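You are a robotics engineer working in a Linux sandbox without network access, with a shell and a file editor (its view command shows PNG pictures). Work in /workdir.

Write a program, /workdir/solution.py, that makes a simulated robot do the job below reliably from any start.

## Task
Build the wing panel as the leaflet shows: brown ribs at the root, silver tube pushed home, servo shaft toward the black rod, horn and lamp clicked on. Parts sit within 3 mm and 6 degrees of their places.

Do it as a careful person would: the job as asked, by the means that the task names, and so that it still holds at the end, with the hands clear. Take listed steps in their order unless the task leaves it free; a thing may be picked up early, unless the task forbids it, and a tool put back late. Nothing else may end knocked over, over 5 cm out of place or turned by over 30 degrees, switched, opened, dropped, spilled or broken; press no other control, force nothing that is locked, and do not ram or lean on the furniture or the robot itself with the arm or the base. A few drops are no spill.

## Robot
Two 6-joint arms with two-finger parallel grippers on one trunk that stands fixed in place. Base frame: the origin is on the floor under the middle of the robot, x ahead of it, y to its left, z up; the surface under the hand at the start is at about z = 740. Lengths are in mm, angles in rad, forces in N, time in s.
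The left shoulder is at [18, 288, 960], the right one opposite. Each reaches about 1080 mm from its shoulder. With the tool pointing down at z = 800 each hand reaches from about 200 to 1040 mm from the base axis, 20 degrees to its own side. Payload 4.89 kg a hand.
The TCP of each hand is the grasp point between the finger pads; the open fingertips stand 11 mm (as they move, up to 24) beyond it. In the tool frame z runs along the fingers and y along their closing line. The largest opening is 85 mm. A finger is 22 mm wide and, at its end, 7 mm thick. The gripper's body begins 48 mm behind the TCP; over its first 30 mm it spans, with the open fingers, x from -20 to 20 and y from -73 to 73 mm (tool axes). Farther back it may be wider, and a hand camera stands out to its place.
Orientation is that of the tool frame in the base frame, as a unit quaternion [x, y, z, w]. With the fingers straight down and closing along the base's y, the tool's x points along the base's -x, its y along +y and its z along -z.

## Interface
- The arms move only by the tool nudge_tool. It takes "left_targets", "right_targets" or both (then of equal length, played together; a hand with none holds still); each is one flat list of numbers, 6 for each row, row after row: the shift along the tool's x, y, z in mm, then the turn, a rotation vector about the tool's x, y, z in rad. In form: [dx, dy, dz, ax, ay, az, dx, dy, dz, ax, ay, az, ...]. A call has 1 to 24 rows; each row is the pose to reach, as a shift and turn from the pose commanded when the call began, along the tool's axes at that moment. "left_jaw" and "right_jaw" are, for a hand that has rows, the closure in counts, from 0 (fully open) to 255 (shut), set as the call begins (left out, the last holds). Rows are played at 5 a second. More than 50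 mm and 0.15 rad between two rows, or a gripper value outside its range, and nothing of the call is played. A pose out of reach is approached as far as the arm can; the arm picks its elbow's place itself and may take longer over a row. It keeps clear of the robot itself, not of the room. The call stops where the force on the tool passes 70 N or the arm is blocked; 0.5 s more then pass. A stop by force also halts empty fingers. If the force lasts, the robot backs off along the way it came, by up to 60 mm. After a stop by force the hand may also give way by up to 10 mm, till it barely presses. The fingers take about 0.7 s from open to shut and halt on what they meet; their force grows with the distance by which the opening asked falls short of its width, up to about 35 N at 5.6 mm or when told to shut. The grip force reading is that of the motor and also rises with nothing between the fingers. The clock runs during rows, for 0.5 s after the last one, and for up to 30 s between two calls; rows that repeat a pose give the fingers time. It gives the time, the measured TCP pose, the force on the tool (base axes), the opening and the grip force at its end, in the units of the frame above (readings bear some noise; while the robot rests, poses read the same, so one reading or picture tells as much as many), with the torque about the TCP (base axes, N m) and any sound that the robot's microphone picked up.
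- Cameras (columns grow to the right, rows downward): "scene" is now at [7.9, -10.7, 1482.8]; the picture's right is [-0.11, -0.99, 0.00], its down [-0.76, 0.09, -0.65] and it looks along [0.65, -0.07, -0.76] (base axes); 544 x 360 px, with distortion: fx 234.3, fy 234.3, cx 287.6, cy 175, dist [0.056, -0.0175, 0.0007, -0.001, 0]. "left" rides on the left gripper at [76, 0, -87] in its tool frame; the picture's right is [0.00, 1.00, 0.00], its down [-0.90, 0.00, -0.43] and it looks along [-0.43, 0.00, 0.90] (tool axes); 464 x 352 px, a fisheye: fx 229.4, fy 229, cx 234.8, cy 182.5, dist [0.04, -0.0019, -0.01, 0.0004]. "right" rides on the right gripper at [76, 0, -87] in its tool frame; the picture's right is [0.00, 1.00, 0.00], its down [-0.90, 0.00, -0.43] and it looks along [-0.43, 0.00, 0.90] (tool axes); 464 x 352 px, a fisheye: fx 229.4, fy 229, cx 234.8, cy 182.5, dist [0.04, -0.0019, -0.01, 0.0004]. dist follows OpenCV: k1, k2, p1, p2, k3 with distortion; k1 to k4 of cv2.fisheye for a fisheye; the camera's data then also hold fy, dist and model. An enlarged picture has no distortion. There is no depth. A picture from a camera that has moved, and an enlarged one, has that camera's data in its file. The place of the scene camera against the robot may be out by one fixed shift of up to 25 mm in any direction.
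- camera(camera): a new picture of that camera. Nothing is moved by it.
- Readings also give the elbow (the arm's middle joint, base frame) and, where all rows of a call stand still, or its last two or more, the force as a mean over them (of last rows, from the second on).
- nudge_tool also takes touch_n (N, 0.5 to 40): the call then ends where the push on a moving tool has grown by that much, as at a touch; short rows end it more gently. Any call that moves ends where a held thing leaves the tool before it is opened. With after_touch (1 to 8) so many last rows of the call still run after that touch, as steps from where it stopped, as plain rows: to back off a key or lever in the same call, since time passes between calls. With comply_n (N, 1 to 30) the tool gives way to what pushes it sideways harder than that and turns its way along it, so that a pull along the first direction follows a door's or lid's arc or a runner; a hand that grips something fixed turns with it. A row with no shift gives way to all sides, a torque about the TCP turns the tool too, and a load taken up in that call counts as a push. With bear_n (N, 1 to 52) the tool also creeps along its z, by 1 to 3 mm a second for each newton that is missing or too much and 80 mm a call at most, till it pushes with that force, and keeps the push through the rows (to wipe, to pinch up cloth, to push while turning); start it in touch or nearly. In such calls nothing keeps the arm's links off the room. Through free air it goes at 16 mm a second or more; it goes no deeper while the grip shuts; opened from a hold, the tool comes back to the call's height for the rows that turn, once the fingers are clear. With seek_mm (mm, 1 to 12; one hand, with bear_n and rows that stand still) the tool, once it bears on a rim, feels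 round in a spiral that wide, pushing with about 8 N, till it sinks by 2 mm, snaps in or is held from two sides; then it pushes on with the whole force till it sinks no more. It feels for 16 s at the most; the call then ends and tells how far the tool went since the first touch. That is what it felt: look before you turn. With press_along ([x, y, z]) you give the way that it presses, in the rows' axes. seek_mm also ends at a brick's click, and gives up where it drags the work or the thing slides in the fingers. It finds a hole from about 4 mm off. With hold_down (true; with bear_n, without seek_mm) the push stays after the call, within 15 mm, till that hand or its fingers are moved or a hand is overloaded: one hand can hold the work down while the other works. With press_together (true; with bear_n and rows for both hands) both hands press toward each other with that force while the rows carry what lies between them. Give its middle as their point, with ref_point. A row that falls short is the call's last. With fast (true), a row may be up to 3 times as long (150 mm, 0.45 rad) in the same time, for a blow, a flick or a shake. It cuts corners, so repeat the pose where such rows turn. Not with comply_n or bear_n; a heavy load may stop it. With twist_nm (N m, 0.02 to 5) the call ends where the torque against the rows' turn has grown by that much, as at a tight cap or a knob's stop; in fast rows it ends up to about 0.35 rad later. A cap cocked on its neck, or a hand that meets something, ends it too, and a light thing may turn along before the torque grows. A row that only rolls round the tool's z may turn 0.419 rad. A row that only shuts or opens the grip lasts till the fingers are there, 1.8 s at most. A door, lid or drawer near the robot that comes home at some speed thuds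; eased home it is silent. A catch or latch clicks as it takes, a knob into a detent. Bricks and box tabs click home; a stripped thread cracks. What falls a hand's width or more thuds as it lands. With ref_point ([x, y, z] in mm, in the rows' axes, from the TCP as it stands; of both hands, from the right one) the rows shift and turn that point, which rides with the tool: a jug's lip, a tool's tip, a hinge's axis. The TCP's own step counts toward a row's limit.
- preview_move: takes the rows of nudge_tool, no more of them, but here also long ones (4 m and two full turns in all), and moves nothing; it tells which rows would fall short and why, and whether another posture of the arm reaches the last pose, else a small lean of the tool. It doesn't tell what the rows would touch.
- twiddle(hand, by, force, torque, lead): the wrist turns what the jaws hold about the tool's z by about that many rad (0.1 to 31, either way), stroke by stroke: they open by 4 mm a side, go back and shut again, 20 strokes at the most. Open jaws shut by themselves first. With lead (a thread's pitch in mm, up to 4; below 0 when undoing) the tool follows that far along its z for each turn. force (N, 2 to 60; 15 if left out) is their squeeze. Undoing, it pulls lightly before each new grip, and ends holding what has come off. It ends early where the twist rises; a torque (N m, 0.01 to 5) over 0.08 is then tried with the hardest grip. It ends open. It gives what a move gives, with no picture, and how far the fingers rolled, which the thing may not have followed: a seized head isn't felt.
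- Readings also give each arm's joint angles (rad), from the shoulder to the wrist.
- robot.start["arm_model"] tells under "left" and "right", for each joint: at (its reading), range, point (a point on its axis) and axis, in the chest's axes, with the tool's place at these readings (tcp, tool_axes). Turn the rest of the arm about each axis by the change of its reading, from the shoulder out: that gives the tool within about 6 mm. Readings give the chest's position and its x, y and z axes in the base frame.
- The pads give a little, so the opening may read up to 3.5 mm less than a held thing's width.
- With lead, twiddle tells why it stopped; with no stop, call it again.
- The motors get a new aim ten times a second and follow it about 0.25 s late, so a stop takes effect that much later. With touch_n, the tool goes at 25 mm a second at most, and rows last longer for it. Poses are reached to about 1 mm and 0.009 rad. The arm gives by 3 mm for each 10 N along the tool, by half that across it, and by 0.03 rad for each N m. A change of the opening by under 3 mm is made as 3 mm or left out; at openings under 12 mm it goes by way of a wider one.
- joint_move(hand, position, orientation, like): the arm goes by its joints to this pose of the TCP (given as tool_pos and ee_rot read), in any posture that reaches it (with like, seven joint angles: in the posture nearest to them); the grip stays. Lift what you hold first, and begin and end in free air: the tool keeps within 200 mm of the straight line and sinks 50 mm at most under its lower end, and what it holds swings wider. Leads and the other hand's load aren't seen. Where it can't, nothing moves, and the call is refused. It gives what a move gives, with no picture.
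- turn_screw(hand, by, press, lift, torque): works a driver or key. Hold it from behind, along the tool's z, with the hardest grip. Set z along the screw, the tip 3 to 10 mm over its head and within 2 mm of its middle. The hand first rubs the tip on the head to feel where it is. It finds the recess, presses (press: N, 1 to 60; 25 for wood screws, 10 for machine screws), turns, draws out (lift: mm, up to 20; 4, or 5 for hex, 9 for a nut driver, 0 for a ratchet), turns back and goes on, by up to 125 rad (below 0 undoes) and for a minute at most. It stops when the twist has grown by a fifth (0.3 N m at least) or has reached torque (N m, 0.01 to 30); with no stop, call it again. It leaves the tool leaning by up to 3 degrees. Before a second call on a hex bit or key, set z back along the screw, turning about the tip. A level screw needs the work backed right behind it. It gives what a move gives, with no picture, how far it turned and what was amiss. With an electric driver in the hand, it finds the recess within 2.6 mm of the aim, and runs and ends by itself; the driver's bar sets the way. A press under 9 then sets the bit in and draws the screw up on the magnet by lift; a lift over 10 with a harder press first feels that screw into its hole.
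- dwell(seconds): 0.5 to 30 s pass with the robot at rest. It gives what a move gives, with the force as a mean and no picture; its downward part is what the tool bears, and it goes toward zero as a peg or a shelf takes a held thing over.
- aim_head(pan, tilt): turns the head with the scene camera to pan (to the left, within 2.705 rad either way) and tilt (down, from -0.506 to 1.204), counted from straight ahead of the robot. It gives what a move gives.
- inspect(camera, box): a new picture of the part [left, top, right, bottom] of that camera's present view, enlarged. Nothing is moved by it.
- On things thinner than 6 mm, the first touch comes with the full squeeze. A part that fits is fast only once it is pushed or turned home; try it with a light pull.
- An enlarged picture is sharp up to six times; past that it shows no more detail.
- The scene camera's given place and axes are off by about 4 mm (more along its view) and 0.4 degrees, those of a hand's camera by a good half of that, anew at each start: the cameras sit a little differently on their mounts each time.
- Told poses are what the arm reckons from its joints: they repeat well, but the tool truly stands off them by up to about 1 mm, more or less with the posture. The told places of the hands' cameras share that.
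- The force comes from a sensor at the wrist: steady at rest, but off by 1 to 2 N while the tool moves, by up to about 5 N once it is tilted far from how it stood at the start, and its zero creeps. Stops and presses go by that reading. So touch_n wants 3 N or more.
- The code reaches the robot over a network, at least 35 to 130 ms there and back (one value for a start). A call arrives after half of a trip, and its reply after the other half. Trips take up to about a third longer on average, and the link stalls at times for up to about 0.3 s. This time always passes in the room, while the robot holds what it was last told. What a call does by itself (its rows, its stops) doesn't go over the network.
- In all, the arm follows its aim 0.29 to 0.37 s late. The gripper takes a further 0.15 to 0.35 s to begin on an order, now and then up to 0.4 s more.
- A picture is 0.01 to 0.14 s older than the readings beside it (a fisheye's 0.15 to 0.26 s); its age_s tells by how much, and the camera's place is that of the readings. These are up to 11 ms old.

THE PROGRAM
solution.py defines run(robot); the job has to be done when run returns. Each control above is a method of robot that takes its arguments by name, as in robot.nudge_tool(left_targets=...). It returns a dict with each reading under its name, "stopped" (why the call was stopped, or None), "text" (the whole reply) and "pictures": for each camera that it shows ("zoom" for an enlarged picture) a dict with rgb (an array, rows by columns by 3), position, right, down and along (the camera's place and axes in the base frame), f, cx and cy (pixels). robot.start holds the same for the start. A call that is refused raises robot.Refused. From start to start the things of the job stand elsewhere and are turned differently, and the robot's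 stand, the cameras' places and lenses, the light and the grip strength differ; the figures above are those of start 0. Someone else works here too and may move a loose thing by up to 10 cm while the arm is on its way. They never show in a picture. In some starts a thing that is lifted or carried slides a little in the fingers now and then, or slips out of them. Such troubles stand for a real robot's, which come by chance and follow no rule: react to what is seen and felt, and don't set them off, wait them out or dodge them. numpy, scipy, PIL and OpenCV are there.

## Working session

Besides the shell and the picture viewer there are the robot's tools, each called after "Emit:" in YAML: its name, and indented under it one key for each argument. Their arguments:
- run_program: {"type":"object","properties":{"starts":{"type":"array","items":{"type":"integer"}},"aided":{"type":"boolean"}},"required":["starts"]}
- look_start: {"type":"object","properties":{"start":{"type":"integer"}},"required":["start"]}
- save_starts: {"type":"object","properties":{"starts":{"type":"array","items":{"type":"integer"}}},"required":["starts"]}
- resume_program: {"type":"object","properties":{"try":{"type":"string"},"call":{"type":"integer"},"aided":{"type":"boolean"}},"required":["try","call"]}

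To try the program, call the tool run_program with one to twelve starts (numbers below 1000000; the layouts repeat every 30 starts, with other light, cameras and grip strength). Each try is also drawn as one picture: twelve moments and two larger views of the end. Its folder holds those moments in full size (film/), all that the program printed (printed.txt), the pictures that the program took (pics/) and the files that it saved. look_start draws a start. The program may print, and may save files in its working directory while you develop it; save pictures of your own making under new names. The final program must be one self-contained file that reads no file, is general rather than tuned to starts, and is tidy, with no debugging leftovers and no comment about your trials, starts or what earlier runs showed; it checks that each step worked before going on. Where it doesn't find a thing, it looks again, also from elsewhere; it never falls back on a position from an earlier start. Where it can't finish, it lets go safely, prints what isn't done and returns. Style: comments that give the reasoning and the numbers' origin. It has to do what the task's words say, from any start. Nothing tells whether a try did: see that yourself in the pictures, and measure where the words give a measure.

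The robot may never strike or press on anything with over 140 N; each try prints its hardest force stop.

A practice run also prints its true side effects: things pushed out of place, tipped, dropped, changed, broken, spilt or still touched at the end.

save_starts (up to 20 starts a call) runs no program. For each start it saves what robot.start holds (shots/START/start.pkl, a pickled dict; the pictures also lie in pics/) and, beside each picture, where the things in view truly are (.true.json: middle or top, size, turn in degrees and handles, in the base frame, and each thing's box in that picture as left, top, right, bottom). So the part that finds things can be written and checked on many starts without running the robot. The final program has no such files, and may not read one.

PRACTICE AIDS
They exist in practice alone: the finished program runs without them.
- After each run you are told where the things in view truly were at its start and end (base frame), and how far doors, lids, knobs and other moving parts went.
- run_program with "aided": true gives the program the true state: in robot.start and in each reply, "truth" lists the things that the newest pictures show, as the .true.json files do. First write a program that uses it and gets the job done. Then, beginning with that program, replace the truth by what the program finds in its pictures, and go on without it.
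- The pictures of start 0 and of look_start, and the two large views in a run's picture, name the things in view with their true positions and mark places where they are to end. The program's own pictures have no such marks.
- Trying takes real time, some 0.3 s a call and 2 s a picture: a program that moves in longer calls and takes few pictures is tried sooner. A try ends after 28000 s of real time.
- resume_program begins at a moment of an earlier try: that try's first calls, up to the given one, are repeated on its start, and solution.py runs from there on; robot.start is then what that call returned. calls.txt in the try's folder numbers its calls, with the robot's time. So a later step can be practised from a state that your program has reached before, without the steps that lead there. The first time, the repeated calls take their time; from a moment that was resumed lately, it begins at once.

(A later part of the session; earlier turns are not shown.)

```bash
cd /workdir; cat dev/src/30_vision.py dev/src/40_robot.py
```

```text
# ------------------------------------------------------------------------------------------------ vision

# Colours are judged against the green mat, which cancels the light and the camera's cast. Each has ranges of
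# warmth log(R/B), greenness log(G/sqrt(RB)) and lightness log(mean/mat's mean), with the mat set to MAT.
MAT = np.array([70.0, 105.0, 86.0], np.float32)
COLOURS = {
    'mat': ((-0.3, -0.05), (0.2, 0.45), (-0.6, 0.5)),
    'blue': ((-1.4, -0.3), (-0.3, 0.08), (-0.8, 1.0)),
    'spruce': ((0.45, 0.85), (0.07, 0.17), (-0.4, 0.8)),
    'balsa': ((0.2, 0.48), (0.02, 0.11), (-0.35, 0.9)),
    'brown': ((0.45, 1.1), (-0.03, 0.08), (-1.0, 0.45)),
    'wood': ((0.2, 1.1), (-0.03, 0.11), (-1.0, 0.9)),
    'white': ((-0.08, 0.07), (-0.06, 0.05), (0.45, 2.0)),
    'pale': ((-0.1, 0.16), (-0.06, 0.05), (-0.6, 2.0)),     # white in the fingers' shadow
    'silver': ((-0.08, 0.14), (-0.05, 0.09), (-0.1, 2.0)),
    'paper': ((0.0, 0.2), (-0.04, 0.06), (0.3, 2.0)),
    'black': ((-0.2, 0.2), (-0.1, 0.1), (-3.0, -0.6)),
    'grey': ((-0.1, 0.08), (-0.02, 0.12), (-0.9, 0.2)),
    'neutral': ((-0.1, 0.16), (-0.04, 0.12), (-0.9, 2.0)),  # the grey servo together with its white label
    'orange': ((0.95, 1.6), (-0.1, 0.1), (-0.8, 0.7)),
    'red': ((0.6, 1.8), (-0.9, -0.28), (-1.0, 0.6)),
}
COLOUR_BLUR = (0.08, 0.05, 0.2)     # how gradually the three ranges end
FACE_SPREAD = (0.15, 0.07, 0.35)    # how much the three vary over one face, by grain and shadows


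def mat_colour(rgb):
    """The mat's colour in a picture, or None if it hardly shows."""
    flat = rgb[::3, ::3].reshape(-1, 3).astype(np.float32)
    red, green, blue = np.log(flat + 8).T
    mat = (green - red > 0.3) & (green - blue > 0.08) & (flat[:, 1] > 45)
    return np.median(flat[mat], axis=0) if mat.mean() > 0.03 else None


class Picture:
    """An enlarged, so undistorted, picture. Its pose is the camera's: x to the right, y down, z ahead."""

    def __init__(self, rgb, focal, centre, pose, mat):
        self.rgb, self.focal, self.centre, self.pose = rgb, focal, np.array(centre), pose
        self.soft = cv2.GaussianBlur(rgb.astype(np.float32), (0, 0), 0.8)
        red, green, blue = cv2.split(np.log(self.soft * (MAT / mat) + 8))
        self.tones = (red - blue, green - (red + blue) / 2, (red + green + blue) / 3 - np.log(MAT + 8).mean())
        self.blockers = []      # (shape, pose, margin) of what stands in the way
        self.stacks = {}
        self.depth = self.evidence = None
        self.open = np.ones(rgb.shape[:2], np.float32)      # where a search may look

    def layers(self, colour):
        """The picture with a fourth layer, from 0 to 1: how well each pixel has that colour."""
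        if colour not in self.stacks:
            miss = sum((np.maximum(np.maximum(low - tone, tone - high), 0) / blur) ** 2
                       for tone, (low, high), blur in zip(self.tones, COLOURS[colour], COLOUR_BLUR))
            self.stacks[colour] = np.dstack([self.soft, np.exp(-miss).astype(np.float32)])
        return self.stacks[colour]

    def keep_to_table(self):
        """Closes floor, walls and the table's dark edge to a search: all that is outside the mat's outline."""
        mat = cv2.morphologyEx((self.layers('mat')[..., 3] > 0.7).astype(np.uint8), cv2.MORPH_OPEN, np.ones((5, 5)))
        if mat.any():
            self.open[:] = 0
            cv2.fillConvexPoly(self.open, cv2.convexHull(cv2.findNonZero(mat)), 1)

    def cover(self, shape, pose):
        """Closes what a known thing takes up to a search."""
        for solid in shape.solids:
            outline = cv2.convexHull(self.pixels(solid, pose).clip(-9999, 9999).round().astype(np.int32))
            cv2.fillConvexPoly(self.open, outline, 0)
            cv2.polylines(self.open, [outline], True, 0, 2)

    def faces(self, blockers):
        """For each pixel, the depth and the number of the nearest face of the known things."""
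        size = np.array(self.rgb.shape[1::-1])
        depth, numbers, count = np.full(size[::-1], 1e4, np.float32), np.zeros(size[::-1], int), 1
        for shape, pose, margin in blockers:
            view = inv(pose) @ self.pose
            for solid, planes in zip(shape.solids, shape.planes):
                at = self.pixels(solid, pose)
                (left, top), (right, bottom) = np.clip([at.min(0) - 9, at.max(0) + 9], 0, size).astype(int)
                rows, columns = np.mgrid[top:bottom, left:right]
                rays = np.dstack([columns - self.centre[0], rows - self.centre[1], np.full(rows.shape, self.focal)])
                slopes = rays.astype(np.float32) @ (planes[:, :3] @ view[:3, :3] / self.focal).T.astype(np.float32)
                cuts = (margin - planes @ view[:, 3]).astype(np.float32) / np.where(slopes == 0, 1e-9, slopes)
                entries = np.where(slopes < 0, cuts, 0)
                window = np.s_[top:bottom, left:right]
                nearer = entries.max(2) < np.minimum(np.where(slopes < 0, 1e4, cuts).min(2), depth[window])
                depth[window][nearer] = entries.max(2)[nearer]
                numbers[window][nearer] = count + entries.argmax(2)[nearer]
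                count += len(planes)
        return depth, numbers

    def weigh(self, colour, blockers):
        """Works out how far each pixel speaks for or against a part of that colour in front of the known things.

        The colour counts only where the face that is known to be there, give or take two pixels, looks different."""
        self.depth, numbers = self.faces([*self.blockers, *blockers])
        present, numbers = np.unique(numbers, return_inverse=True)
        numbers = numbers.reshape(self.depth.shape)
        tones = np.dstack(self.tones) / np.array(FACE_SPREAD, np.float32)
        usual = np.array([ndimage.median(tone, numbers, np.arange(len(present))) for tone in cv2.split(tones)]).T
        usual = usual.astype(np.float32)[numbers]
        change = np.min([((tones - np.roll(usual, shift, (0, 1))) ** 2).sum(2)
                         for shift in product((-2, 0, 2), repeat=2)], axis=0)
        like = self.layers('neutral' if colour == 'grey' else colour)[..., 3] * np.maximum(self.open, self.depth < 1e4)
        self.evidence = like * (1 - np.exp(-change)) - 0.6 * (1 - like)

    def votes(self, points, poses):
        """The evidence at points in those poses; none where they are hidden or out of the picture."""
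        seen = carry(inv(self.pose) @ poses, points)
        at = self.centre + self.focal * seen[..., :2] / np.maximum(seen[..., 2:], 1.0)
        return sample(self.evidence, at) * (seen[..., 2] < sample(self.depth, at) + 3) * self.holds(at)

    @property
    def eye(self):
        return self.pose[:3, 3]

    def pixels(self, points, pose=np.eye(4)):
        """Where points, given in a frame with that pose (or those poses), lie in the picture."""
        seen = carry(inv(self.pose) @ pose, points)
        return self.centre + self.focal * seen[..., :2] / np.maximum(seen[..., 2:], 1.0)

    def ground(self, pixels, height):
        """The points at that height which lie behind the pixels."""
        rays = np.c_[(np.atleast_2d(pixels) - self.centre) / self.focal, np.ones(len(np.atleast_2d(pixels)))]
        rays = rays @ self.pose[:3, :3].T
        return self.eye + rays * (height - self.eye[2]) / np.minimum(rays[:, 2:], -0.05)

    def holds(self, pixels):
        return ((pixels > 3) & (pixels < np.array(self.rgb.shape[1::-1]) - 4)).all(-1)

    def scale(self, points):
        """Pixels per mm at the points."""
        return self.focal / np.maximum((points - self.eye) @ self.pose[:3, 2], 1.0)


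def sample(image, pixels):
    pixels = pixels.astype(np.float32)
    return cv2.remap(image, pixels[..., 0], pixels[..., 1], cv2.INTER_LINEAR, borderMode=cv2.BORDER_REPLICATE)


class Edges:
    """The edges of a posed shape that a picture should show."""

    def __init__(self, picture, shape, pose, blockers=(), most=700):
        self.picture, shape = picture, shape.look
        eye = carry(inv(pose), picture.eye)
        view = unit(eye - shape.points)
        a, b = (view * shape.face_a).sum(1), (view * shape.face_b).sum(1)
        crease = (a > 0) & (b > 0) & ((shape.face_a * shape.face_b).sum(1) < 0.8)
        index = np.flatnonzero(((a * b < 0) | crease) & picture.holds(picture.pixels(shape.points, pose)))
        index = index[~shape.hides(shape.points[index], eye, -0.05)]
        for other, where, margin in (*picture.blockers, *blockers):
            index = index[~other.hides(carry(inv(where) @ pose, shape.points[index]),
                                       carry(inv(where), picture.eye), margin)]
        # Thinning by weight spares the short edges.
        total = np.cumsum(shape.weight[index])
        self.weight = shape.weight[index]
        if len(index) > most:
            keep, count = np.unique(np.searchsorted(total, (np.arange(most) + 0.5) / most * total[-1]),
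                                    return_counts=True)
            index, self.weight = index[keep], count * total[-1] / most
        self.points, self.outline = shape.points[index], ~crease[index]
        at = picture.pixels(self.points, pose)
        self.along = unit(picture.pixels(self.points + 0.2 * shape.along[index], pose) - at)
        self.out = self.along[:, ::-1] * (-1, 1)
        outward = picture.pixels(self.points + 0.2 * (shape.face_a + shape.face_b)[index], pose) - at
        self.out *= np.where((self.out * outward).sum(1) < 0, -1, 1)[:, None]
        self.scale = picture.scale(carry(pose, self.points))

    def __len__(self):
        return len(self.points)

    def fits(self, poses, gap, colour):
        """For each pose and point, from 0 to 1: whether the edge has a step across it and the colour inside."""
        at = self.picture.pixels(self.points, poses)
        step = self.out * np.maximum(gap * self.scale, 1.2)[:, None]
        image = self.picture.layers(colour)
        inner, outer = sample(image, at - step), sample(image, at + step)
        change = ((inner[..., :3] - outer[..., :3]) ** 2).sum(-1)
        sharp = change / (change + 18.0 ** 2)
        return self.picture.holds(at) * np.where(
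            self.outline, sharp * (0.15 + 0.85 * inner[..., 3]) * (1 - 0.4 * outer[..., 3]),
            (0.5 + 0.5 * sharp) * (0.1 + 0.5 * inner[..., 3] * outer[..., 3]))

    def score(self, poses, gap, colour):
        return self.fits(poses, gap, colour) @ self.weight

    def match(self, pose, reach):
        """Looks across each edge, up to the reach in mm, for a step; gives its pixel and how much it counts."""
        at = self.picture.pixels(self.points, pose)
        span = np.maximum(reach * self.scale, 2.0)
        count = int(min(24, max(5, 2 * span.max())))
        offsets = np.linspace(-1, 1, 2 * count + 1) * span[:, None]
        line = at[:, None] + offsets[..., None] * self.out[:, None]
        across = 0.7 * self.out[:, None]
        slope = norm(sum(sample(self.picture.soft, line + across + k * self.along[:, None])
                         - sample(self.picture.soft, line - across + k * self.along[:, None])
                         for k in (-1.5, 0, 1.5)), axis=2) / 3
        left, middle, right = slope[:, :-2], slope[:, 1:-1], slope[:, 2:]
        peaks = middle * ((middle >= left) & (middle > right))
        best = np.argmax(peaks * np.exp(-(offsets[:, 1:-1] / span[:, None]) ** 2), axis=1)
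        a, b, c, peak, offset = (v[np.arange(len(best)), best] for v in (left, middle, right, peaks, offsets[:, 1:]))
        offset = offset + 0.5 * (a - c) / np.minimum(a - 2 * b + c, -1e-6) * span / count * (peak > 0)
        return at + offset[:, None] * self.out, peak ** 2 / (peak ** 2 + 6.0 ** 2) * (peak > 2.5)


def solve(residuals, prior, sigma, weights, tolerance):
    """Robust Gauss-Newton: the step that brings the residuals (in pixels) to zero, held by a prior."""
    step = np.zeros(len(sigma))
    base = residuals(step)
    jacobian = np.array([(residuals(1e-5 * e) - base) / 1e-5 for e in np.eye(len(sigma))]).T
    for _ in range(5):
        w = weights / (1 + ((base + jacobian @ step) / tolerance) ** 2) ** 2
        information = jacobian.T @ (jacobian * w[:, None]) + np.diag(1 / np.square(sigma))
        step = np.linalg.solve(information, -jacobian.T @ (w * base) - prior / np.square(sigma))
    return step


FREE = 1e3                  # a sigma that leaves a freedom to the pictures
REACHES = (1.5, 0.8, 0.5)   # mm: how far each round of a fit looks for its edges
SEEN = 0.3                  # the support from which a fit counts; chance gives under 0.2


class Matcher:
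    """Fits a shape of some colour to pictures.

    Its six freedoms are the shifts along and the turns about the axes, which are a pose in the shape's frame."""

    def __init__(self, pictures, shape, colour, blockers=(), axes=np.eye(4)):
        self.pictures, self.shape, self.colour, self.blockers, self.axes = pictures, shape, colour, blockers, axes
        spreads = (carry(inv(axes), shape.corners) ** 2).mean(0)
        self.levers = np.r_[1, 1, 1, np.sqrt(spreads.sum() - spreads)]      # mm that each freedom moves the shape

    def about(self, axes):
        return Matcher(self.pictures, self.shape, self.colour, self.blockers, axes)

    def level(self, pose):
        """The matcher whose axes stand upright in the middle of the shape when that has the pose."""
        heading = math.atan2(pose[1, 0], pose[0, 0])
        return self.about(inv(pose) @ frame(*carry(pose, self.shape.middle), heading))

    def moved(self, pose, steps):
        return pose @ self.axes @ twist(steps) @ inv(self.axes)

    def edges(self, pose, most=700):
        return [e for e in (Edges(p, self.shape, pose, self.blockers, most) for p in self.pictures) if len(e)]

    def search(self, pose, spread, tries=700):
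        """The best scoring pose within the spread (six half-widths), by narrowing random draws."""
        sets = self.edges(pose, 200)
        if not sets:
            return pose
        random = np.random.default_rng(0)
        spread = np.array(spread, float)
        draws = random.uniform(-1, 1, (2 * tries, 6)) * spread
        for gap in (1.6, 1.2, 0.8, 0.5):
            scores = sum(e.score(self.moved(pose, draws), gap, self.colour) for e in sets)
            best = draws[np.argsort(-scores)[:12]]
            width = np.minimum(np.maximum(0.6 * gap / self.levers, 0.5 * best.std(0)), 0.5 * spread)
            draws = np.vstack([best, best[random.integers(0, 12, tries)] + random.normal(size=(tries, 6)) * width])
        return self.moved(pose, best[0])

    def refine(self, pose, sigma, prior=None, reaches=REACHES):
        """Fits the edges closely; sigma says how far each freedom may stray from the prior pose."""
        prior = pose if prior is None else prior
        sets = self.edges(pose)
        for reach in reaches if sets else ():
            found = [e.match(pose, reach) for e in sets]

            def residuals(step):
                return np.concatenate([((e.picture.pixels(e.points, self.moved(pose, step)) - at) * e.out).sum(1)
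< truncated lines 273-450 >
...first.

    The picture is laid flat at the shape's height, and the shape's outline from above is slid and turned over it.
    Long outlines look the same after half a turn, so they are turned by no more than that."""
    rest = frame(*-carry(rest, shape.middle)[:2]) @ rest
    solids = [carry(rest, solid) for solid in shape.solids]
    corners = np.vstack(solids)
    height = 0.35 * corners[:, 2].min() + 0.65 * corners[:, 2].max()
    radius = norm(corners[:, :2], axis=1).max()
    cell = 2.5 if radius > 50 else 1.5
    swing = swing or (math.pi / 2 if radius > 25 else math.pi)
    xs, ys = (np.arange(low - radius, high + radius, cell) for low, high in region)
    at = picture.pixels(np.dstack([*np.meshgrid(xs, ys), np.full((len(ys), len(xs)), height)]))
    flat = sample(picture.layers(colour)[..., 3] * picture.open, at) * picture.holds(at)
    half = int(radius / cell) + 5
    best, best_yaw = np.zeros_like(flat), np.zeros_like(flat)
    for yaw in np.arange(-swing, swing, min(0.3, 4.5 / radius)):
        mask = np.zeros((2 * half + 1,) * 2, np.uint8)
        for solid in solids:
            outline = (carry(frame(yaw=yaw), solid)[:, :2] / cell + half) * 16
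            cv2.fillConvexPoly(mask, cv2.convexHull(outline.astype(np.int32)), 1, cv2.LINE_4, 4)
        ring = cv2.dilate(mask, np.ones((7, 7))) - cv2.dilate(mask, np.ones((3, 3)))
        fit = cv2.filter2D(flat, -1, (mask / mask.sum() - ring / ring.sum()).astype(np.float32),
                           borderType=cv2.BORDER_CONSTANT)
        best_yaw[fit > best] = yaw
        best = np.maximum(best, fit)
    best *= np.outer(abs(ys - np.mean(region[1])) < np.ptp(region[1]) / 2,
                     abs(xs - np.mean(region[0])) < np.ptp(region[0]) / 2)
    poses = []
    while len(poses) < most and best.max() > 0.12:
        row, column = np.unravel_index(best.argmax(), best.shape)
        place = frame(xs[column], ys[row], 0, best_yaw[row, column])
        poses.append(place @ rest)
        taken = cv2.convexHull(((carry(place, corners)[:, :2] - (xs[0], ys[0])) / cell).astype(np.int32))
        cv2.fillConvexPoly(best, taken, 0)
        cv2.polylines(best, [taken], True, 0, 7)
    return poses


# ------------------------------------------------------------------------------------------------- robot

JAW_WIDTHS = ((0, 255), (8.8, 230), (15, 210), (25.2, 180), (38.8, 140), (58.4, 80), (85.2, 0))   # (mm, counts)
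ROW_SHIFT, ROW_TURN, ROWS = 45.0, 0.135, 24     # a little under the limits of a row, and the rows of a call


class Trouble(Exception):
    """A step didn't work out."""


class Link:
    """The robot, with its latest readings."""

    def __init__(self, robot):
        self.robot, self.reply = robot, robot.start
        self.heard = ''

    def call(self, control, **arguments):
        try:
            reply = getattr(self.robot, control)(**arguments)
        except self.robot.Refused as refusal:
            raise Trouble(f'{control} was refused: {refusal}') from refusal
        self.reply = {**self.reply, **reply}
        self.heard += ' '.join(line for line in reply['text'].splitlines() if line.startswith('heard'))
        return reply


def camera_pose(data):
    pose = frame(*data['position'])
    pose[:3, :3] = Rotation.from_matrix(np.c_[data['right'], data['down'], data['along']]).as_matrix()
    return pose


class Camera:
    """A camera that gives enlarged pictures, posed in the jig's frame."""

    def __init__(self, link, name):
        self.link, self.name = link, name
        self.data = link.robot.start['pictures'][name]
        self.size = np.array(np.shape(self.data['rgb'])[1::-1])
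        self.jig = frame(z=TABLE)       # the jig in the base frame, as it appears to this camera
        self.mount = np.eye(4)          # how the camera truly sits against its told pose
        self.mat = MAT

    def raw_pixels(self, slopes):
        """Where rays with these slopes (x/z, y/z) lie in the distorted picture; the leading terms will do."""
        radius, k = norm(slopes, axis=1, keepdims=True) + 1e-9, self.data['dist']
        angle = np.arctan(radius) if self.data['model'] == 'fisheye' else np.minimum(radius, 1.4)
        bent = angle * (1 + k[0] * angle ** 2 + k[1] * angle ** 4)
        return (self.data['cx'], self.data['cy']) + self.data['f'] * slopes / radius * bent

    def enlarge(self, slopes, aspect):
        """An enlarged picture that takes in those rays, as far as the camera sees them."""
        at = self.raw_pixels(slopes).clip(0, self.size)
        shape = np.array([aspect, 1.0])
        # Past six times an enlarged picture shows no more, and a very wide one wastes its pixels on the corners.
        size = np.clip((np.ptp(at, axis=0) / shape).max(), self.size[0] / 6 / aspect + 1, 250) * shape
        corner = ((at.min(0) + at.max(0) - size) / 2).clip(0, self.size - size - 1)
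        reply = self.link.call('inspect', camera=self.name, box=[int(v) for v in (*corner, *(corner + size))])
        return reply['pictures']['zoom']

    def picture(self, rgb, focal, centre, told):
        mat = mat_colour(rgb)
        self.mat = self.mat if mat is None else mat
        picture = Picture(rgb, focal, centre, inv(self.jig) @ told @ self.mount, self.mat)
        picture.told = told
        return picture

    def slopes(self, points, told):
        seen = carry(inv(inv(self.jig) @ told @ self.mount), points)
        return seen[:, :2] / np.maximum(seen[:, 2:], 1.0)

    def shoot(self, points, told, aspect):
        zoom = self.enlarge(self.slopes(points, told), aspect)
        return self.picture(np.asarray(zoom['rgb']), zoom['f'], (zoom['cx'], zoom['cy']), camera_pose(zoom))


class Head(Camera):
    TILE = np.array([0.56, 0.36])   # slopes spanned by one tile of a panorama: about a pixel per mm on the table

    def __init__(self, link):
        super().__init__(link, 'scene')
        self.told = camera_pose(self.data)

    def aim(self, point):
        x, y, z = carry(self.jig, point) - self.told[:3, 3]
        self.link.call('aim_head', pan=math.atan2(y, x), tilt=math.atan2(-z, math.hypot(x, y)))
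        self.told = camera_pose(self.link.call('camera', camera=self.name)['pictures'][self.name])

    def look(self, points):
        return self.shoot(points, self.told, self.size[0] / self.size[1])

    def panorama(self, points):
        """One sharp picture of a wide area. Its tiles share eye and axes, so they join by scale and shift alone."""
        slopes = self.slopes(points, self.told)
        low, span = slopes.min(0), np.ptp(slopes, axis=0)
        counts = np.ceil(span / (0.94 * self.TILE)).astype(int)
        focal = self.size[0] / self.TILE[0]
        size = (span * focal).astype(int)
        total, weights = np.zeros((size[1], size[0], 3), np.float32), np.zeros((size[1], size[0], 1), np.float32)
        for cell in np.ndindex(*counts):
            middle = low + (np.array(cell) + 0.5) * span / counts
            zoom = self.enlarge(middle + 0.53 * span / counts * [(-1, -1), (-1, 1), (1, -1), (1, 1)],
                                self.size[0] / self.size[1])
            rgb, scale = np.asarray(zoom['rgb'], np.float32), focal / zoom['f']
            placing = np.c_[scale * np.eye(2), -low * focal - scale * np.array([zoom['cx'], zoom['cy']])]
            weight = cv2.warpAffine(np.pad(np.ones(np.array(rgb.shape[:2]) - 4), 2), placing, size)[..., None]
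            total += weight * cv2.warpAffine(rgb, placing, size, flags=cv2.INTER_CUBIC)
            weights += weight
        rgb = (total / np.maximum(weights, 1e-6)).clip(0, 255).astype(np.uint8)
        return self.picture(rgb, focal, -low * focal, camera_pose(zoom))


def swing_and_yaw(tool):
    """Splits the tool's orientation into its lean from upright (a level rotation vector) and its yaw."""
    swing = arc(-UP, tool[:3, 2])
    upright = turn(*-swing) @ tool @ DOWN
    return swing, math.atan2(upright[1, 0], upright[0, 0])


Posture = namedtuple('Posture', 'spare heading roll forearm')


class Arm(Camera):
    """An arm with its gripper and camera. Its poses are the TCP's, in the jig's frame."""

    def __init__(self, link, name):
        super().__init__(link, name)
        self.side = 1 if name == 'left' else -1
        self.camera_in_tool = inv(self.told) @ camera_pose(self.data)
        # The arm waits high and to its own side, out of the head's view and the other arm's way.
        self.parking = frame(480, 620 * self.side, 1080, 0.3 * self.side) @ DOWN
        self.aim = self.told    # the commanded pose, from which rows count; in the base frame
        self.held = None        # the thing in the fingers
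        self.grip = None        # how they hold it

    def reading(self, name):
        return self.link.reply[f'{self.name}_{name}']

    @property
    def told(self):
        pose = frame(*self.reading('tool_pos'))
        pose[:3, :3] = Rotation.from_quat(self.reading('ee_rot')).as_matrix()
        return pose

    @property
    def tool(self):
        return inv(self.jig) @ self.told

    @property
    def width(self):
        return self.reading('width')

    @property
    def body(self):
        """The gripper as something that blocks a view."""
        return gripper(round(max(self.width, 0)), False), self.tool, 0.8

    @property
    def load(self):
        """The pose of the held thing."""
        return self.tool @ inv(self.grip.tool)

    def posture(self, tool):
        """The arm at that pose: mm of reach to spare, the heading of its plane, the last joint's angle, and the
        place of the forearm's end.

        From the arm's model: the shoulder's axes cross at (60, 420, 960), the wrist is 242 mm behind the TCP and
        133 mm beside the arm's plane, a 100 mm link leads to it, and the two long links span 817 mm."""
        pose = self.jig @ tool
        across, _, along = pose[:3, :3].T
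        shoulder = np.array([60, 420 * self.side, 960])
        wrist = pose[:3, 3] - 242 * along - shoulder
        heading = math.atan2(wrist[1], wrist[0]) + self.side * math.asin(133 / max(norm(wrist[:2]), 133))
        ahead = np.array([math.cos(heading), math.sin(heading), 0])
        link = unit(UP * (along @ ahead) - ahead * along[2])
        end = wrist - 100 * link
        roll = math.atan2(-link @ pose[:3, 1], -link @ across)
        return Posture(817 - math.hypot(end @ ahead, end[2]), heading, roll, carry(inv(self.jig), shoulder + end))

    def reaches(self, tool):
        """The last joint ends at 3.05 rad."""
        posture = self.posture(tool)
        return posture.spare > 6 and abs(posture.roll) < 2.95

    def strain(self, tool):
        """A cost, from 0 to about 1, for poses near the ends of the arm's range."""
        posture = self.posture(tool)
        return 0.1 * abs(posture.roll) + 5 * max(0, abs(posture.roll) - 2.75) + max(0, 1 - posture.spare / 30)

    def pulled_in(self, tool):
        """The pose, shifted toward the shoulder as far as the reach calls for."""
        while self.posture(tool).spare < 8:
            heading = self.posture(tool).heading
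            tool = frame(-5 * math.cos(heading), -5 * math.sin(heading)) @ tool
        return tool

    def path(self, start, goal, step=ROW_SHIFT):
        """Poses a row apart on the straight way, turning the way round that the last joint allows."""
        ends = []
        for pose in (start, goal):
            swing, yaw = swing_and_yaw(pose)
            _, heading, roll, _ = self.posture(pose)
            ends.append(np.r_[pose[:3, 3], swing, heading + roll + wrap(yaw - heading - roll)])
        change = ends[1] - ends[0]
        count = max(1, math.ceil(max(norm(change[:3]) / step, (norm(change[3:6]) + abs(change[6])) / ROW_TURN)))
        return [twist(v[:6]) @ frame(yaw=v[6]) @ DOWN for v in np.linspace(*ends, count + 1)[1:]]

    def play(self, poses, opening=None, **options):
        """One call of rows."""
        start, end = self.aim, self.jig @ poses[-1]
        options[f'{self.name}_targets'] = [float(v) for pose in poses for v in untwist(inv(start) @ self.jig @ pose)]
        if opening is not None:
            options[f'{self.name}_jaw'] = int(np.interp(opening, *zip(*JAW_WIDTHS)))
        reply = self.link.call('nudge_tool', **options)
        if not reply['stopped'] and 'bear_n' not in options:
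            self.aim = end
        elif "on the row's line" in reply['text']:
            way = unit((end - start)[:3, 3])
            self.aim = frame(*way * (way @ (self.told - end)[:3, 3])) @ end
        else:
            self.aim = self.told
        return reply

    def resync(self):
        """Commands the present pose outright, in free air.

        After a stop the commanded pose is known only as finely as the readings, and a long way magnifies that.
        With it known, the arm is off by no more than half of its steps, which are 1 mm and 0.01 rad."""
        self.aim = self.told
        self.link.call('joint_move', hand=self.name, position=self.aim[:3, 3].tolist(),
                       orientation=Rotation.from_matrix(self.aim[:3, :3]).as_quat().tolist(),
                       like=self.reading('joint angles'))

    def follow(self, poses, opening=None, **options):
        """Plays the poses and comes to rest at the last; tells whether something stopped the arm on the way."""
        poses = poses + poses[-1:]
        for first in range(0, len(poses), ROWS - 2):
            stopped = self.play(poses[first:first + ROWS - 2], opening, **options)['stopped']
            if self.held and ('left the tool' in (stopped or '') or self.width < 1.5):
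                part, self.held = self.held, None
                log('   DROP at', untwist(self.load) * DEG, 'width', self.width, 'call', self.link.robot.n)  #DEV
                part.lose(self.load)
                raise Trouble(f'the {part.kind.name} slipped out of the fingers')
            if stopped:
                return True
        return False

    def move(self, goal, opening=None):
        """Goes through free air to the goal."""
        if self.follow(self.path(inv(self.jig) @ self.aim, goal), opening):
            raise Trouble(f'the {self.name} arm was stopped: {self.link.reply["stopped"]}')
        if norm((self.tool - goal)[:3, 3]) > 12:
            raise Trouble(f'the {self.name} arm fell short')

    def feel(self, goal, force, step):
        """Goes to the goal by steps of that length, unless it meets that force first; tells whether it did."""
        return self.follow(self.path(inv(self.jig) @ self.aim, goal, step), touch_n=force)

    def back_off(self, distance):
        self.move(self.pulled_in(self.tool @ frame(z=-distance)))

    def set_fingers(self, opening):
        self.play([self.tool], opening)
        self.play([self.tool])

    def look(self, points):
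        picture = self.shoot(points, self.told @ self.camera_in_tool, 1.0)
        picture.blockers.append(self.body)
        return picture
```

```bash
cd /workdir; sed -n 270,452p dev/src/30_vision.py
```

```text
            def residuals(step):
                return np.concatenate([((e.picture.pixels(e.points, self.moved(pose, step)) - at) * e.out).sum(1)
                                       for e, (at, _) in zip(sets, found)])

            # Close up, it is no longer the pixels that limit a fit but the model, which is good to some 0.3 mm.
            weights = np.concatenate([e.weight * trust / (1 + (0.3 * e.scale) ** 2)
                                      for e, (_, trust) in zip(sets, found)])
            tolerance = np.concatenate([np.maximum(0.6 * reach * e.scale, 1.0) for e in sets])
            strayed = untwist(inv(prior @ self.axes) @ pose @ self.axes)
            pose = self.moved(pose, solve(residuals, strayed, np.array(sigma), weights, tolerance))
        return pose

    def support(self, pose):
        """How well the pictures bear the pose out, from 0 to about 0.8."""
        sets = self.edges(pose)
        share = sum(e.score(pose[None], 0.5, self.colour)[0] for e in sets) / (sum(e.weight.sum() for e in sets) + 3.0)
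        for picture in self.pictures if self.shape.white_spot else ():
            at = picture.pixels([[self.shape.white_spot]], pose)
            share += 0.12 * sample(picture.layers('white'), at)[0, 0, 3] / len(self.pictures)
        return share

    def confirm(self, expected, sigma, spread):
        """(support, pose) of a shape that should be within sigma of the expected pose.

        Among many edges some other pose always fits a little, so one within the spread must fit clearly better."""
        near = self.refine(expected, sigma)
        far = self.refine(self.search(expected, spread), np.add(sigma, 0.4 * np.array(spread)), expected)
        fits = [(self.support(pose), pose) for pose in (near, far)]
        log('     near', round(fits[0][0], 2), untwist(inv(expected) @ near) * DEG, 'far', round(fits[1][0], 2), untwist(inv(expected) @ far) * DEG)  #DEV
        show('anchor' if self.shape is JIG else 'confirm', self.pictures, [(self.shape, near, self.blockers), (self.shape, far, self.blockers)], self.colour, expected, sigma, spread, self.axes)  #DEV
        return fits[int(fits[1][0] > 1.05 * fits[0][0] + 0.03)]

    def lengthwise(self, pose, reach=30):
        """The pose of a slender shape, shifted up to the reach to its ends, which count for too little in other fits.

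        The outline is run on past the ends: an end is where it stops showing, within 15 mm, and has an edge across
        it. A clear one scores about 1. Where an arm begins to hide the shape it looks much the same, so a shift has
        to pay for itself."""
        shifts, end = np.arange(-reach, reach, 0.25), self.shape.look.high[0]
        poses = pose @ twist(np.outer(shifts, (1, 0, 0, 0, 0, 0)))
        scores = -0.1 * np.tanh(abs(shifts) / 2) - 0.2 * abs(shifts) / reach
        for picture in self.pictures:
            flanks, own = (Edges(picture, shape, pose, self.blockers, 9999) for shape in (self.shape.drawn_out, self.shape))
            xs = flanks.points[flanks.outline, 0]
            if np.any(abs(xs) < end):
                fits = flanks.fits(pose[None], 0.6, self.colour)[0, flanks.outline]
                showing = fits / max(fits[abs(xs) < end].mean(), 0.2) - 0.5
                for side in (1, -1):
                    beyond = side * (xs - shifts[:, None]) - end
                    weights = np.maximum(1 - abs(beyond) / 15, 0) / 5
                    inside, outside = weights * (beyond < 0) @ showing, weights * (beyond > 0) @ -showing
                    cap = own.outline & (side * own.points[:, 0] > end - 0.1)
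                    across = own.fits(poses, 0.6, self.colour)[:, cap].mean(1) if cap.any() else 0.3
                    scores += np.sqrt(inside.clip(0.05) * outside.clip(0.05)) * (0.3 + across)
        log('     lengthwise', shifts[scores.argmax()], round(scores.max(), 2), round(scores[4 * int(reach)], 2))  #DEV
        return poses[scores.argmax()]

    def slide(self, pose, spread):
        """(support, pose) of a shape that has kept its height and its lean, but may be off by that spread."""
        level, radius, slender = self.level(pose), self.shape.radius, self.shape.slender
        pose = level.search(pose, (spread * (not slender), spread, 0, 0, 0, min(0.4, spread / radius)), 500)
        pose = level.refine(pose, (0.1 if slender else 3, 3, 0.3, 0.004, 0.004, 3 / radius))
        pose = self.lengthwise(pose) if slender else pose
        return self.support(pose), pose

    def recognise(self, guess, loyalty=0.0):
        """(support, pose) of a shape that rests about at the guess.

        A small outline tells little about the turn, a long one all but which end is which: each way is tried,
        and where they fit alike to within the loyalty, the guess is kept."""
        ways = 2 if self.shape.radius > 30 else 8
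        fits = [self.slide(pivoted(guess, carry(guess, self.shape.middle), UP * way * math.tau / ways), 10)
                for way in range(ways)]
        log('     ways', [round(float(f[0]), 2) for f in fits]) if self.shape in (STRIP, FULL_RACK) or loyalty > 0.03 else 0  #DEV
        return max(fits, key=lambda fit: fit[0] + loyalty * (fit is fits[0]))

    def coverage(self, poses):
        """For each pose, the evidence under the shape's outlines, as a share of a middling outline's area."""
        points, normals = self.shape.skin
        sunk = poses[:, 2, :3] @ points.T + poses[:, 2, 3:] < -1.5
        total = 0
        for picture in self.pictures:
            views = unit(carry(inv(poses), picture.eye[None])[:, 0] - self.shape.middle)
            total += (np.where(sunk, -1, picture.votes(points, poses)) * np.maximum(views @ normals.T, 0)).sum(1)
        return total / (len(self.pictures) * norm(normals, axis=1).sum() / 4)

    def gather(self, poses, first_step, keep):
        """Lets each pose climb to where it covers the most evidence; gives the best few that differ."""
        random = np.random.default_rng(0)
        centred = self.about(frame(*self.shape.middle))
        scale = np.r_[1 + np.ptp(self.shape.corners, axis=0) / 100, 1 / centred.levers[3:]]
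        for step in np.geomspace(first_step, 0.3, 14):
            steps = random.normal(size=(len(poses), 30, 6)) * step * scale * (random.random((len(poses), 30, 6)) < 0.5)
            steps[:, 0] = 0
            draws = centred.moved(np.repeat(poses, 30, axis=0), steps.reshape(-1, 6))
            scores = self.coverage(draws).reshape(-1, 30)
            poses = draws[np.arange(len(poses)) * 30 + scores.argmax(1)]
        return self.distinct(poses, scores.max(1), keep)

    def distinct(self, poses, scores, keep):
        """The best poses, leaving out those that put the shape's corners nearly where a better one does."""
        corners = carry(poses, box(*zip(self.shape.low, self.shape.high)))
        chosen = []
        while len(chosen) < keep and scores.max() > -FREE:
            chosen.append(scores.argmax())
            scores = np.where(norm(corners - corners[chosen[-1]], axis=2).max(1) < 6, -FREE, scores)
        return poses[chosen]

    def proposals(self, spot):
        """Poses through the space near the spot that two pictures or more take for the part."""
        shape, random, count = self.shape, np.random.default_rng(0), 6000
        cell = 2.5 if shape.radius > 50 else 1.5
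        sides = np.arange(-shape.radius - 60, shape.radius + 60, cell)
        layer = np.dstack([*np.meshgrid(sides + spot[0], sides + spot[1]), np.zeros((len(sides),) * 2)])
        cells, heats = [], []
        for height in np.arange(1, 85, cell):
            heat = sum(picture.votes(layer, frame(z=height)) for picture in self.pictures)
            cells.append(layer[heat > 1.2] + height * UP)
            heats.append(np.exp(2 * heat[heat > 1.2]))
        cells, heats = np.vstack(cells), np.concatenate(heats)
        if len(cells) < 8:
            return None
        # Two cells far apart, but within the shape's length, tell the way that a long shape runs.
        a, b = cells[random.choice(len(cells), (2, 3 * count), p=heats / heats.sum())]
        spans = norm(b - a, axis=1)
        pairs = np.argsort(np.where(spans < 2 * shape.radius, -spans, 0))[:count]
        a, b, slack = a[pairs], b[pairs], np.maximum(shape.radius - spans[pairs, None] / 2, 0)
        if shape.radius > 50:
            x, y, z = unit(b - a).T
            angles = np.c_[np.arctan2(y, x), -np.arcsin(z), random.uniform(0, math.tau, count)]
            middles = (a + b) / 2 + unit(b - a) * slack * random.uniform(-1, 1, (count, 1))
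        else:
            # A small shape mostly lies square on one of its sides.
            angles = random.uniform(0, math.tau, (count, 3))
            angles[::2, 1:] = (angles[::2, 1:] / (math.pi / 2)).round() * math.pi / 2
            middles = (a + b) / 2
        return twist(np.c_[middles, Rotation.from_euler('ZYX', angles).as_rotvec()]) @ frame(*-shape.middle)

    def discover(self, spot, plain, hints):
        """(support, pose) of a shape that lies anyhow near the spot, or about at one of the hints; the pictures
        must have been weighed, and plain picks one of the poses that look the same.

        Its colour tells the place, and its edges tell which of the ways that cover much the same is the true one."""
        shape, centred = self.shape, self.about(frame(*self.shape.middle))
        poses, starts = self.proposals(spot), list(hints)
        if poses is not None:
            poses = self.gather(self.distinct(poses, self.coverage(poses), 30), 5.0, 3)
            turns = Rotation.create_group('O').as_rotvec()
            turns = turns[(abs(twist(np.c_[0 * turns, turns])[:, 0, 0]) > 0.5) | (shape.radius < 30)]
            turned = [centred.moved(pose, np.c_[0 * turns, turns]) for pose in poses]
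            starts += list(self.gather(np.vstack(turned), 3.0, 8))
            # On a ground of its own colour, only the ends of a rib stand out; it may be rolled anyhow about them.
            if shape is RIB:
                starts += [poses[0] @ end @ rolled(angle, 6) for end in END_FOR_END for angle in ALL_ROUND]
        fits = []
        for pose in starts:
            pose = plain(centred.refine(centred.search(plain(pose), 3 / centred.levers, 300), 3 / centred.levers))
            fits.append((self.support(pose), pose, 0))
            # Lying on the table is likely and exact, and all but certain where there is nothing to lean on.
            lying, alone = shape.settle(pose), self.room(pose) > 4
            if alone or norm(carry(pose, shape.corners) - carry(lying, shape.corners), axis=1).max() < 7:
                fits.append((*self.slide(lying, 3), 0.2 if alone else 0.06))
        if not fits:
            return 0, None
        scores = [seen + bonus + 0.4 * self.coverage(pose[None])[0] - self.oddness(pose) for seen, pose, bonus in fits]
        seen, pose, _ = fits[np.argmax(scores)]
        log('     fits', [(int(i), round(scores[i], 2), round(fits[i][0], 2)) for i in np.argsort(scores)[::-1][:4]], 'cover', round(self.coverage(pose[None])[0], 2), 'odd', round(self.oddness(pose), 2))  #DEV
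        return seen * (self.coverage(pose[None])[0] > 0.1), plain(pose)

    def room(self, pose):
        """How far the shape is from the known things, up to 8 mm."""
        return min((shape.gap(self.shape, inv(where) @ pose, 8) for shape, where, _ in self.blockers), default=8)

    def oddness(self, pose):
        """A penalty for a pose that floats or sinks into something."""
        return 0.04 * max(0, abs(min(self.shape.bottom(pose), self.room(pose))) - 1.5)


def sightings(picture, shape, colour, region, rest=np.eye(4), most=4, swing=None):
    """Poses at which the shape, resting as given, may lie in the region ((x0, x1), (y0, y1)); best first.

    The picture is laid flat at the shape's height, and the shape's outline from above is slid and turned over it.
```

```bash
cd /workdir; cat dev/src/50_job.py
```

```text
# ------------------------------------------------------------------------------------------------- bench

WORK_AREA = ((-290, 320), (-800, 480))      # where the kit may lie, round the jig


def around(shape, pose, margin):
    """The corners of a box round the posed shape, to aim a camera at."""
    return carry(pose, box(*zip(shape.low - margin, shape.high + margin)))


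@dataclass(eq=False)
class Thing:
    shape: Shape
    pose: np.ndarray = None     # None while nobody knows where it is
    kind: Kind = None           # None for what is not a part of the wing
    placed: bool = False
    trace: np.ndarray = None    # where it was last, before it went missing
    berth: np.ndarray = None    # where it was last picked up; it may fall back just there
    snags: int = 0              # how often there was no way to take it
    unsure: bool = False        # whether it may have rolled or fallen over since its pose was seen

    def lose(self, trace):
        self.pose, self.trace, self.unsure = None, trace, False


class Bench:
    """The robot's knowledge of what lies where on the table."""

    def __init__(self, robot):
        self.link = Link(robot)
        self.head = Head(self.link)
        self.arms = self.left, self.right = Arm(self.link, 'left'), Arm(self.link, 'right')
        self.jig = Thing(JIG, np.eye(4))
        self.things = [self.jig]
        self.overview = None    # the latest panorama
        self.failed_grips = []  # places of the TCP at which taking a part went wrong

    def partner(self, arm):
        return self.left if arm is self.right else self.right

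    def others(self, *but):
        return [thing for thing in self.things if thing.pose is not None and thing not in but]

    def blockers(self, *but):
        return [(thing.shape, thing.pose, 0.3) for thing in self.others(*but)]

    def matcher(self, part, pictures):
        return Matcher(pictures, part.shape, part.kind.colour, self.blockers(part))

    def room(self, shape, pose, *but, enough=12.0):
        """The least room between a posed shape and the table or anything on it."""
        room = min(enough, shape.bottom(pose))
        for thing in self.others(*but):
            room = thing.shape.gap(shape, inv(thing.pose) @ pose, room)
        return room

    def find_jig(self):
        """Finds the jig with the head and makes it the frame of all places."""
        for arm in self.arms:
            self.park(arm)
        for y in (0, 350, -350):
            self.head.aim((700, y, 0))
            region = ((400, 1000), (y - 450, y + 450))
            wide = self.head.look(box(*region, (0,)))
            for guess in sightings(wide, COMBS, 'blue', region, most=2, swing=0.5):
                pose = self.fit_jig(self.head.look(around(JIG, guess, 30)), guess, 30)
                if pose is not None:
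                    for camera in (self.head, *self.arms):
                        camera.jig = camera.jig @ pose
                    self.head.aim((-20, -160, 0))
                    return
        raise Trouble('the jig was not found')

    @staticmethod
    def fit_jig(picture, guess, doubt):
        """The jig's pose in a picture that shows most of it, if it is within the doubt of the guess."""
        x, y, _ = carry(guess, COMBS.middle)
        region = ((x - doubt, x + doubt), (y - doubt, y + doubt))
        combs, whole = Matcher([picture], COMBS, 'blue'), Matcher([picture], JIG, 'blue')
        for pose in sightings(picture, COMBS, 'blue', region, frame(yaw=untwist(guess)[5]), 1, 0.08):
            pose = combs.search(pose, (15, 15, 25, 0, 0, 0.03))
            pose = whole.refine(pose, (FREE, FREE, FREE, 0.002, 0.002, FREE), reaches=(4, 2, 1, 1))
            if combs.support(pose) > SEEN:
                return pose
        return None

    def calibrate(self, arm):
        """Finds how the camera sits on the gripper and where this arm reckons the jig to be.

        Turning and leaning the hand between the views tells the two apart."""
        y = -170 + 100 * arm.side
        self.park(self.partner(arm))
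        arm.move(frame(70, y, 250) @ DOWN, 20)
        pose = self.fit_jig(arm.look(around(JIG, np.eye(4), 40)), np.eye(4), 45)
        if pose is None:
            raise Trouble(f'the {arm.name} hand does not see the jig')
        arm.jig = arm.jig @ pose
        views = []
        for yaw, lean in ((-1.3, 0.1), (0, -0.35), (0, 0.3), (1.3, 0.1)):
            arm.move(arm.pulled_in(frame(20, y, 125, yaw) @ DOWN @ turn(y=lean) @ frame(x=-45)))
            picture = arm.look(box((-45, 125), (y - 85, y + 85), (BED,)))
            combs, whole = Matcher([picture], COMBS, 'blue'), Matcher([picture], JIG, 'blue')
            pose = combs.search(np.eye(4), (9, 9, 6, 0, 0, 0.012))
            pose = whole.refine(pose, (5, 5, 5, 0.01, 0.01, 0.01), reaches=(2, 1, 0.5, 0.5))
            if combs.support(pose) > SEEN:
                views.append((picture, Edges(picture, JIG, pose, most=60).points, pose))
        if len(views) < 3:
            raise Trouble(f'the {arm.name} hand does not see the jig')

        def misfit(v):
            errors = [v / (20, 20, 20, 0.002, 0.002, 0.02, 3, 3, 3, 0.005, 0.005, 0.005)]
            for picture, points, pose in views:
                expected = picture.pose @ inv(twist(v[6:])) @ inv(picture.pose) @ twist(v[:6])
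                error = (picture.pixels(points, expected) - picture.pixels(points, pose))
                errors.append((error / picture.scale(points)[:, None]).ravel() / 0.3)
            return np.concatenate(errors)

        solution = least_squares(misfit, np.zeros(12), x_scale=[1, 1, 1, 0.003, 0.003, 0.003] * 2).x
        arm.jig, arm.mount = arm.jig @ twist(solution[:6]), twist(solution[6:])

    def panorama(self):
        """The whole work area as the head sees it with both arms out of the way."""
        for arm in self.arms:
            self.park(arm)
        self.overview = self.head.panorama(box(*WORK_AREA, (0,)))
        self.anchor(self.head, [self.overview])
        self.overview.keep_to_table()
        return self.overview

    def anchor(self, camera, pictures):
        """Takes the error of the camera's told pose out, by what the first picture shows of the jig."""
        middle = pictures[0].ground(np.array(pictures[0].rgb.shape[1::-1]) / 2, BED)[0].clip(JIG.low, JIG.high)
        matcher = Matcher(pictures[:1], JIG, 'blue', self.blockers(self.jig), frame(*middle))
        seen, pose = matcher.confirm(np.eye(4), (1, 1, 1, 1e-5, 1e-5, 0.004), (5, 5, 3, 0, 0, 0))
        if seen < 0.15:
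            return
        camera.jig = camera.jig @ pose
        for picture in pictures:
            picture.pose = inv(pose) @ picture.pose
            picture.blockers = [(shape, inv(pose) @ where, margin) for shape, where, margin in picture.blockers]
        if camera in self.arms and camera.held:
            camera.held.pose = camera.load

    def survey(self):
        """Finds the leaflet, the rack and every part, each in what the ones before leave unexplained."""
        picture = self.panorama()

        def add(shape, pose, kind=None):
            self.things.append(Thing(shape, pose, kind))
            if pose is not None:
                picture.cover(shape, pose)
            return self.things[-1]

        def best(shape, colour, height):
            fits = [Matcher([picture], shape, colour, self.blockers()).recognise(guess, 0.03)
                    for guess in sightings(picture, shape, colour, WORK_AREA, frame(z=height), 3)]
            fits = [(seen, pose) for seen, pose in fits if seen > 0.2 and self.room(shape, raised(pose, 1)) > -1]
            return max(fits, key=lambda fit: fit[0], default=(0, None))[1]

        picture.cover(JIG, np.eye(4))
        for foot in sightings(picture, LEAFLET_FOOT, 'paper', ((140, 420), (-500, 200)), most=1, swing=0.6):
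            add(LEAFLET, Matcher([picture], LEAFLET, 'paper').search(foot, (25, 25, 0, 0, 0, 0.05)))
        rack = best(FULL_RACK, 'wood', 0)
        if rack is None:
            raise Trouble('the rack of ribs was not found')
        add(RACK, rack)
        paleness = [Matcher([picture], RIB, 'balsa').support(rack @ slot) for slot in RACK_SLOTS]
        for slot, rank in zip(RACK_SLOTS, np.argsort(np.argsort(paleness))):
            add(RIB, rack @ slot, BROWN_RIB if rank < 3 else BALSA_RIB)
        for kinds, tray in (((SPRUCE_SPAR,) * 3, SPAR_TRAY), ((EDGE_STRIP, CARBON_ROD, SILVER_TUBE), LONG_TRAY)):
            parts = [add(kind.shape, best(kind.shape, kind.colour, kind.shelf), kind) for kind in kinds]
            if all(part.pose is not None for part in parts):
                # The tray lies under the middle of its parts; the trailing edge shows which way round.
                x, y, _ = np.mean([part.pose[:3, 3] for part in parts], axis=0)
                add(tray, frame(x, y, 0, untwist(parts[0].pose)[5]))
        for kind in (WING_TIP, SERVO_MOUNT, RED_LAMP, SERVO_HORN, AILERON_SERVO):
            add(kind.shape, best(kind.shape, kind.colour, 0), kind)

    def centre_tray(self, part):
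        """A part lies midway on its tray, so it tells where the tray's bars are, better than the survey did."""
        for tray in self.others():
            x, y, z = (inv(tray.pose) @ part.pose)[:3, 3]
            if tray.shape is LONG_TRAY and abs(x) < 15 and abs(y) < 50 and abs(z - TRAY_HEIGHT) < 2:
                tray.pose = tray.pose @ frame(x)

    def follow_holders(self):
        """Finds the rack and the trays anew if a mishap has shifted them; what lies on them has gone along."""
        for holder in self.others():
            if holder.shape in (RACK, SPAR_TRAY, LONG_TRAY):
                load = [thing for thing in self.others() if thing.kind and not thing.placed
                        and holder.shape.gap(thing.shape, inv(holder.pose) @ thing.pose, 2) < 2]
                matcher = Matcher([self.overview], holder.shape, 'brown', self.blockers(holder, *load))
                seen, pose = matcher.slide(holder.pose, 45)
                if seen > matcher.support(holder.pose) + 0.08:
                    shift = pose @ inv(holder.pose)
                    log('   holder moved', untwist(inv(holder.pose) @ pose) * DEG, round(seen, 2))  #DEV
                    for thing in (holder, *load):
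                        thing.pose = shift @ thing.pose

    def spots(self, part):
        """Where to look for a missing part, in two rounds. First come the patches of its colour in the overview that
        nothing explains, the nearer to its trace and to its size the sooner, and the trace; then the whole table."""
        trace = np.zeros(3) if part.trace is None else carry(part.trace, part.shape.middle) * (1, 1, 0)
        patches = cv2.morphologyEx((self.overview.evidence > 0.4).astype(np.uint8), cv2.MORPH_OPEN, np.ones((3, 3)))
        count, groups = cv2.connectedComponents(cv2.dilate(patches, np.ones((15, 15))))
        outline = norm(part.shape.skin[1], axis=1).sum() / 4
        found = []
        for group in range(1, count):
            pixels = np.argwhere((groups == group) & (patches > 0))[:, ::-1]
            spot = self.overview.ground(pixels.mean(0), 15)[0]
            share = len(pixels) / self.overview.scale(spot) ** 2 / outline
            if share > 0.08:
                found.append((abs(math.log(share)) + norm(spot - trace) / 150, spot))
        log('   spots', [(round(c, 1), s[:2].round()) for c, s in sorted(found, key=lambda patch: patch[0])[:6]])  #DEV
        sweep = product(*(np.linspace(low + 90, high - 90, round((high - low) / 200)) for low, high in WORK_AREA), (0,))
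        return ([*(spot for _, spot in sorted(found, key=lambda patch: patch[0])[:3]), trace],
                sorted(map(np.array, sweep), key=lambda spot: norm(spot - trace)))

    def examine(self, part, spot):
        """(support, pose) of a missing part near the spot, from the head's overview and two views of a hand."""
        colour, size = part.kind.colour, min(part.shape.radius, 110)
        arm = self.left if spot[1] > -300 else self.right
        pictures = [self.overview]
        for y in (-65, 65):
            # From here the spot lies midway between the fingers and the edge of the picture.
            tool = arm.pulled_in(frame(spot[0] + 35, spot[1] + y, 95 + 0.8 * size) @ DOWN)
            while self.room(gripper(85), tool, part) < 12:
                tool = arm.pulled_in(raised(tool, 15))
            self.travel(arm, tool, 85)
            pictures.append(arm.look(spot * (1, 1, 0) + box(*[(-size - 45, size + 45)] * 2, (0, 40))))
            if y < 0:
                self.anchor(arm, pictures[-1:])
            pictures[-1].keep_to_table()
            pictures[-1].weigh(colour, self.blockers(part))
        hints = [part.berth] if part.berth is not None and norm(part.berth[:3, 3] - spot) < size + 30 else []
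        seen, pose = self.matcher(part, pictures).discover(spot, part.kind.plain, hints)
        log('   discover', spot.round(), round(seen, 2), None if pose is None else (carry(pose, part.shape.middle), pose[:3, 0], pose[:3, 2]), 'call', self.link.robot.n)  #DEV
        show('discover', pictures, [(part.shape, np.eye(4) if pose is None else pose, self.blockers(part))], colour, spot, self.left.jig, part.kind, hints)  #DEV
        return seen, pose

    def guesses(self, part):
        """Poses at which a missing part may be: a clear one at once, doubtful ones at the end of each round.

        Where the fingers have failed before, it may have been something else that was seen."""
        self.panorama()
        self.follow_holders()
        self.overview.weigh(part.kind.colour, self.blockers(part))
        for spots in self.spots(part):
            doubtful = []
            for spot in spots:
                seen, pose = self.examine(part, spot)
                seen -= seen and 0.07 * self.failures(carry(pose, part.shape.middle), 25)
                if seen > 0.42:
                    yield pose
                elif seen > 0.25:
                    doubtful.append((seen, pose))
            yield from (pose for _, pose in sorted(doubtful, key=lambda fit: -fit[0]))

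    def failures(self, point, radius):
        return sum(norm(point - failed) < radius for failed in self.failed_grips)

    def park(self, arm):
        goal = inv(arm.jig) @ arm.parking
        if norm((arm.tool - goal)[:3, 3]) > 30:
            arm.move(arm.pulled_in(raised(arm.tool, max(0, 130 - arm.tool[2, 3]))))
            arm.move(goal)

    def travel(self, arm, goal, opening=None, room=10.0):
        """Takes the hand, and what it holds, up, across and down to the goal, as low as keeps that room."""
        if not self.partner(arm).held:
            self.park(self.partner(arm))
        loads = [(gripper(round(max(arm.width, opening or 0))), np.eye(4))]
        loads += [(arm.held.shape, inv(arm.grip.tool))] if arm.held else []
        start = arm.tool

        def clear(legs):
            poses = [pose for a, b in zip(legs, legs[1:]) for pose in [a] + arm.path(a, b, 20)]
            return all(arm.posture(pose).spare > 0 and self.room(shape, pose @ offset, arm.held, enough=room) >= room
                       for pose in poses for shape, offset in loads)

        for height, detour in product(range(80, 280, 15), (False, True)):
            ends = [arm.pulled_in(raised(pose, max(0, height - pose[2, 3]))) for pose in (start, goal)]
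            # The detour keeps to the front of the table, where a long part can turn clear of the leaflet.
            legs = [ends[0], *(frame(min(0, -50 - pose[0, 3])) @ pose for pose in ends if detour), ends[1]]
            if clear(legs):
                break
        else:
            raise Trouble(f'there is no clear way for the {arm.name} arm')
        if norm(legs[0] - start) > 2:
            arm.move(legs[0])
        arm.resync()
        for before, pose in zip(legs, (*legs[1:], goal)):
            if norm(pose - before) > 0.01 or opening:
                arm.move(pose, opening)
```

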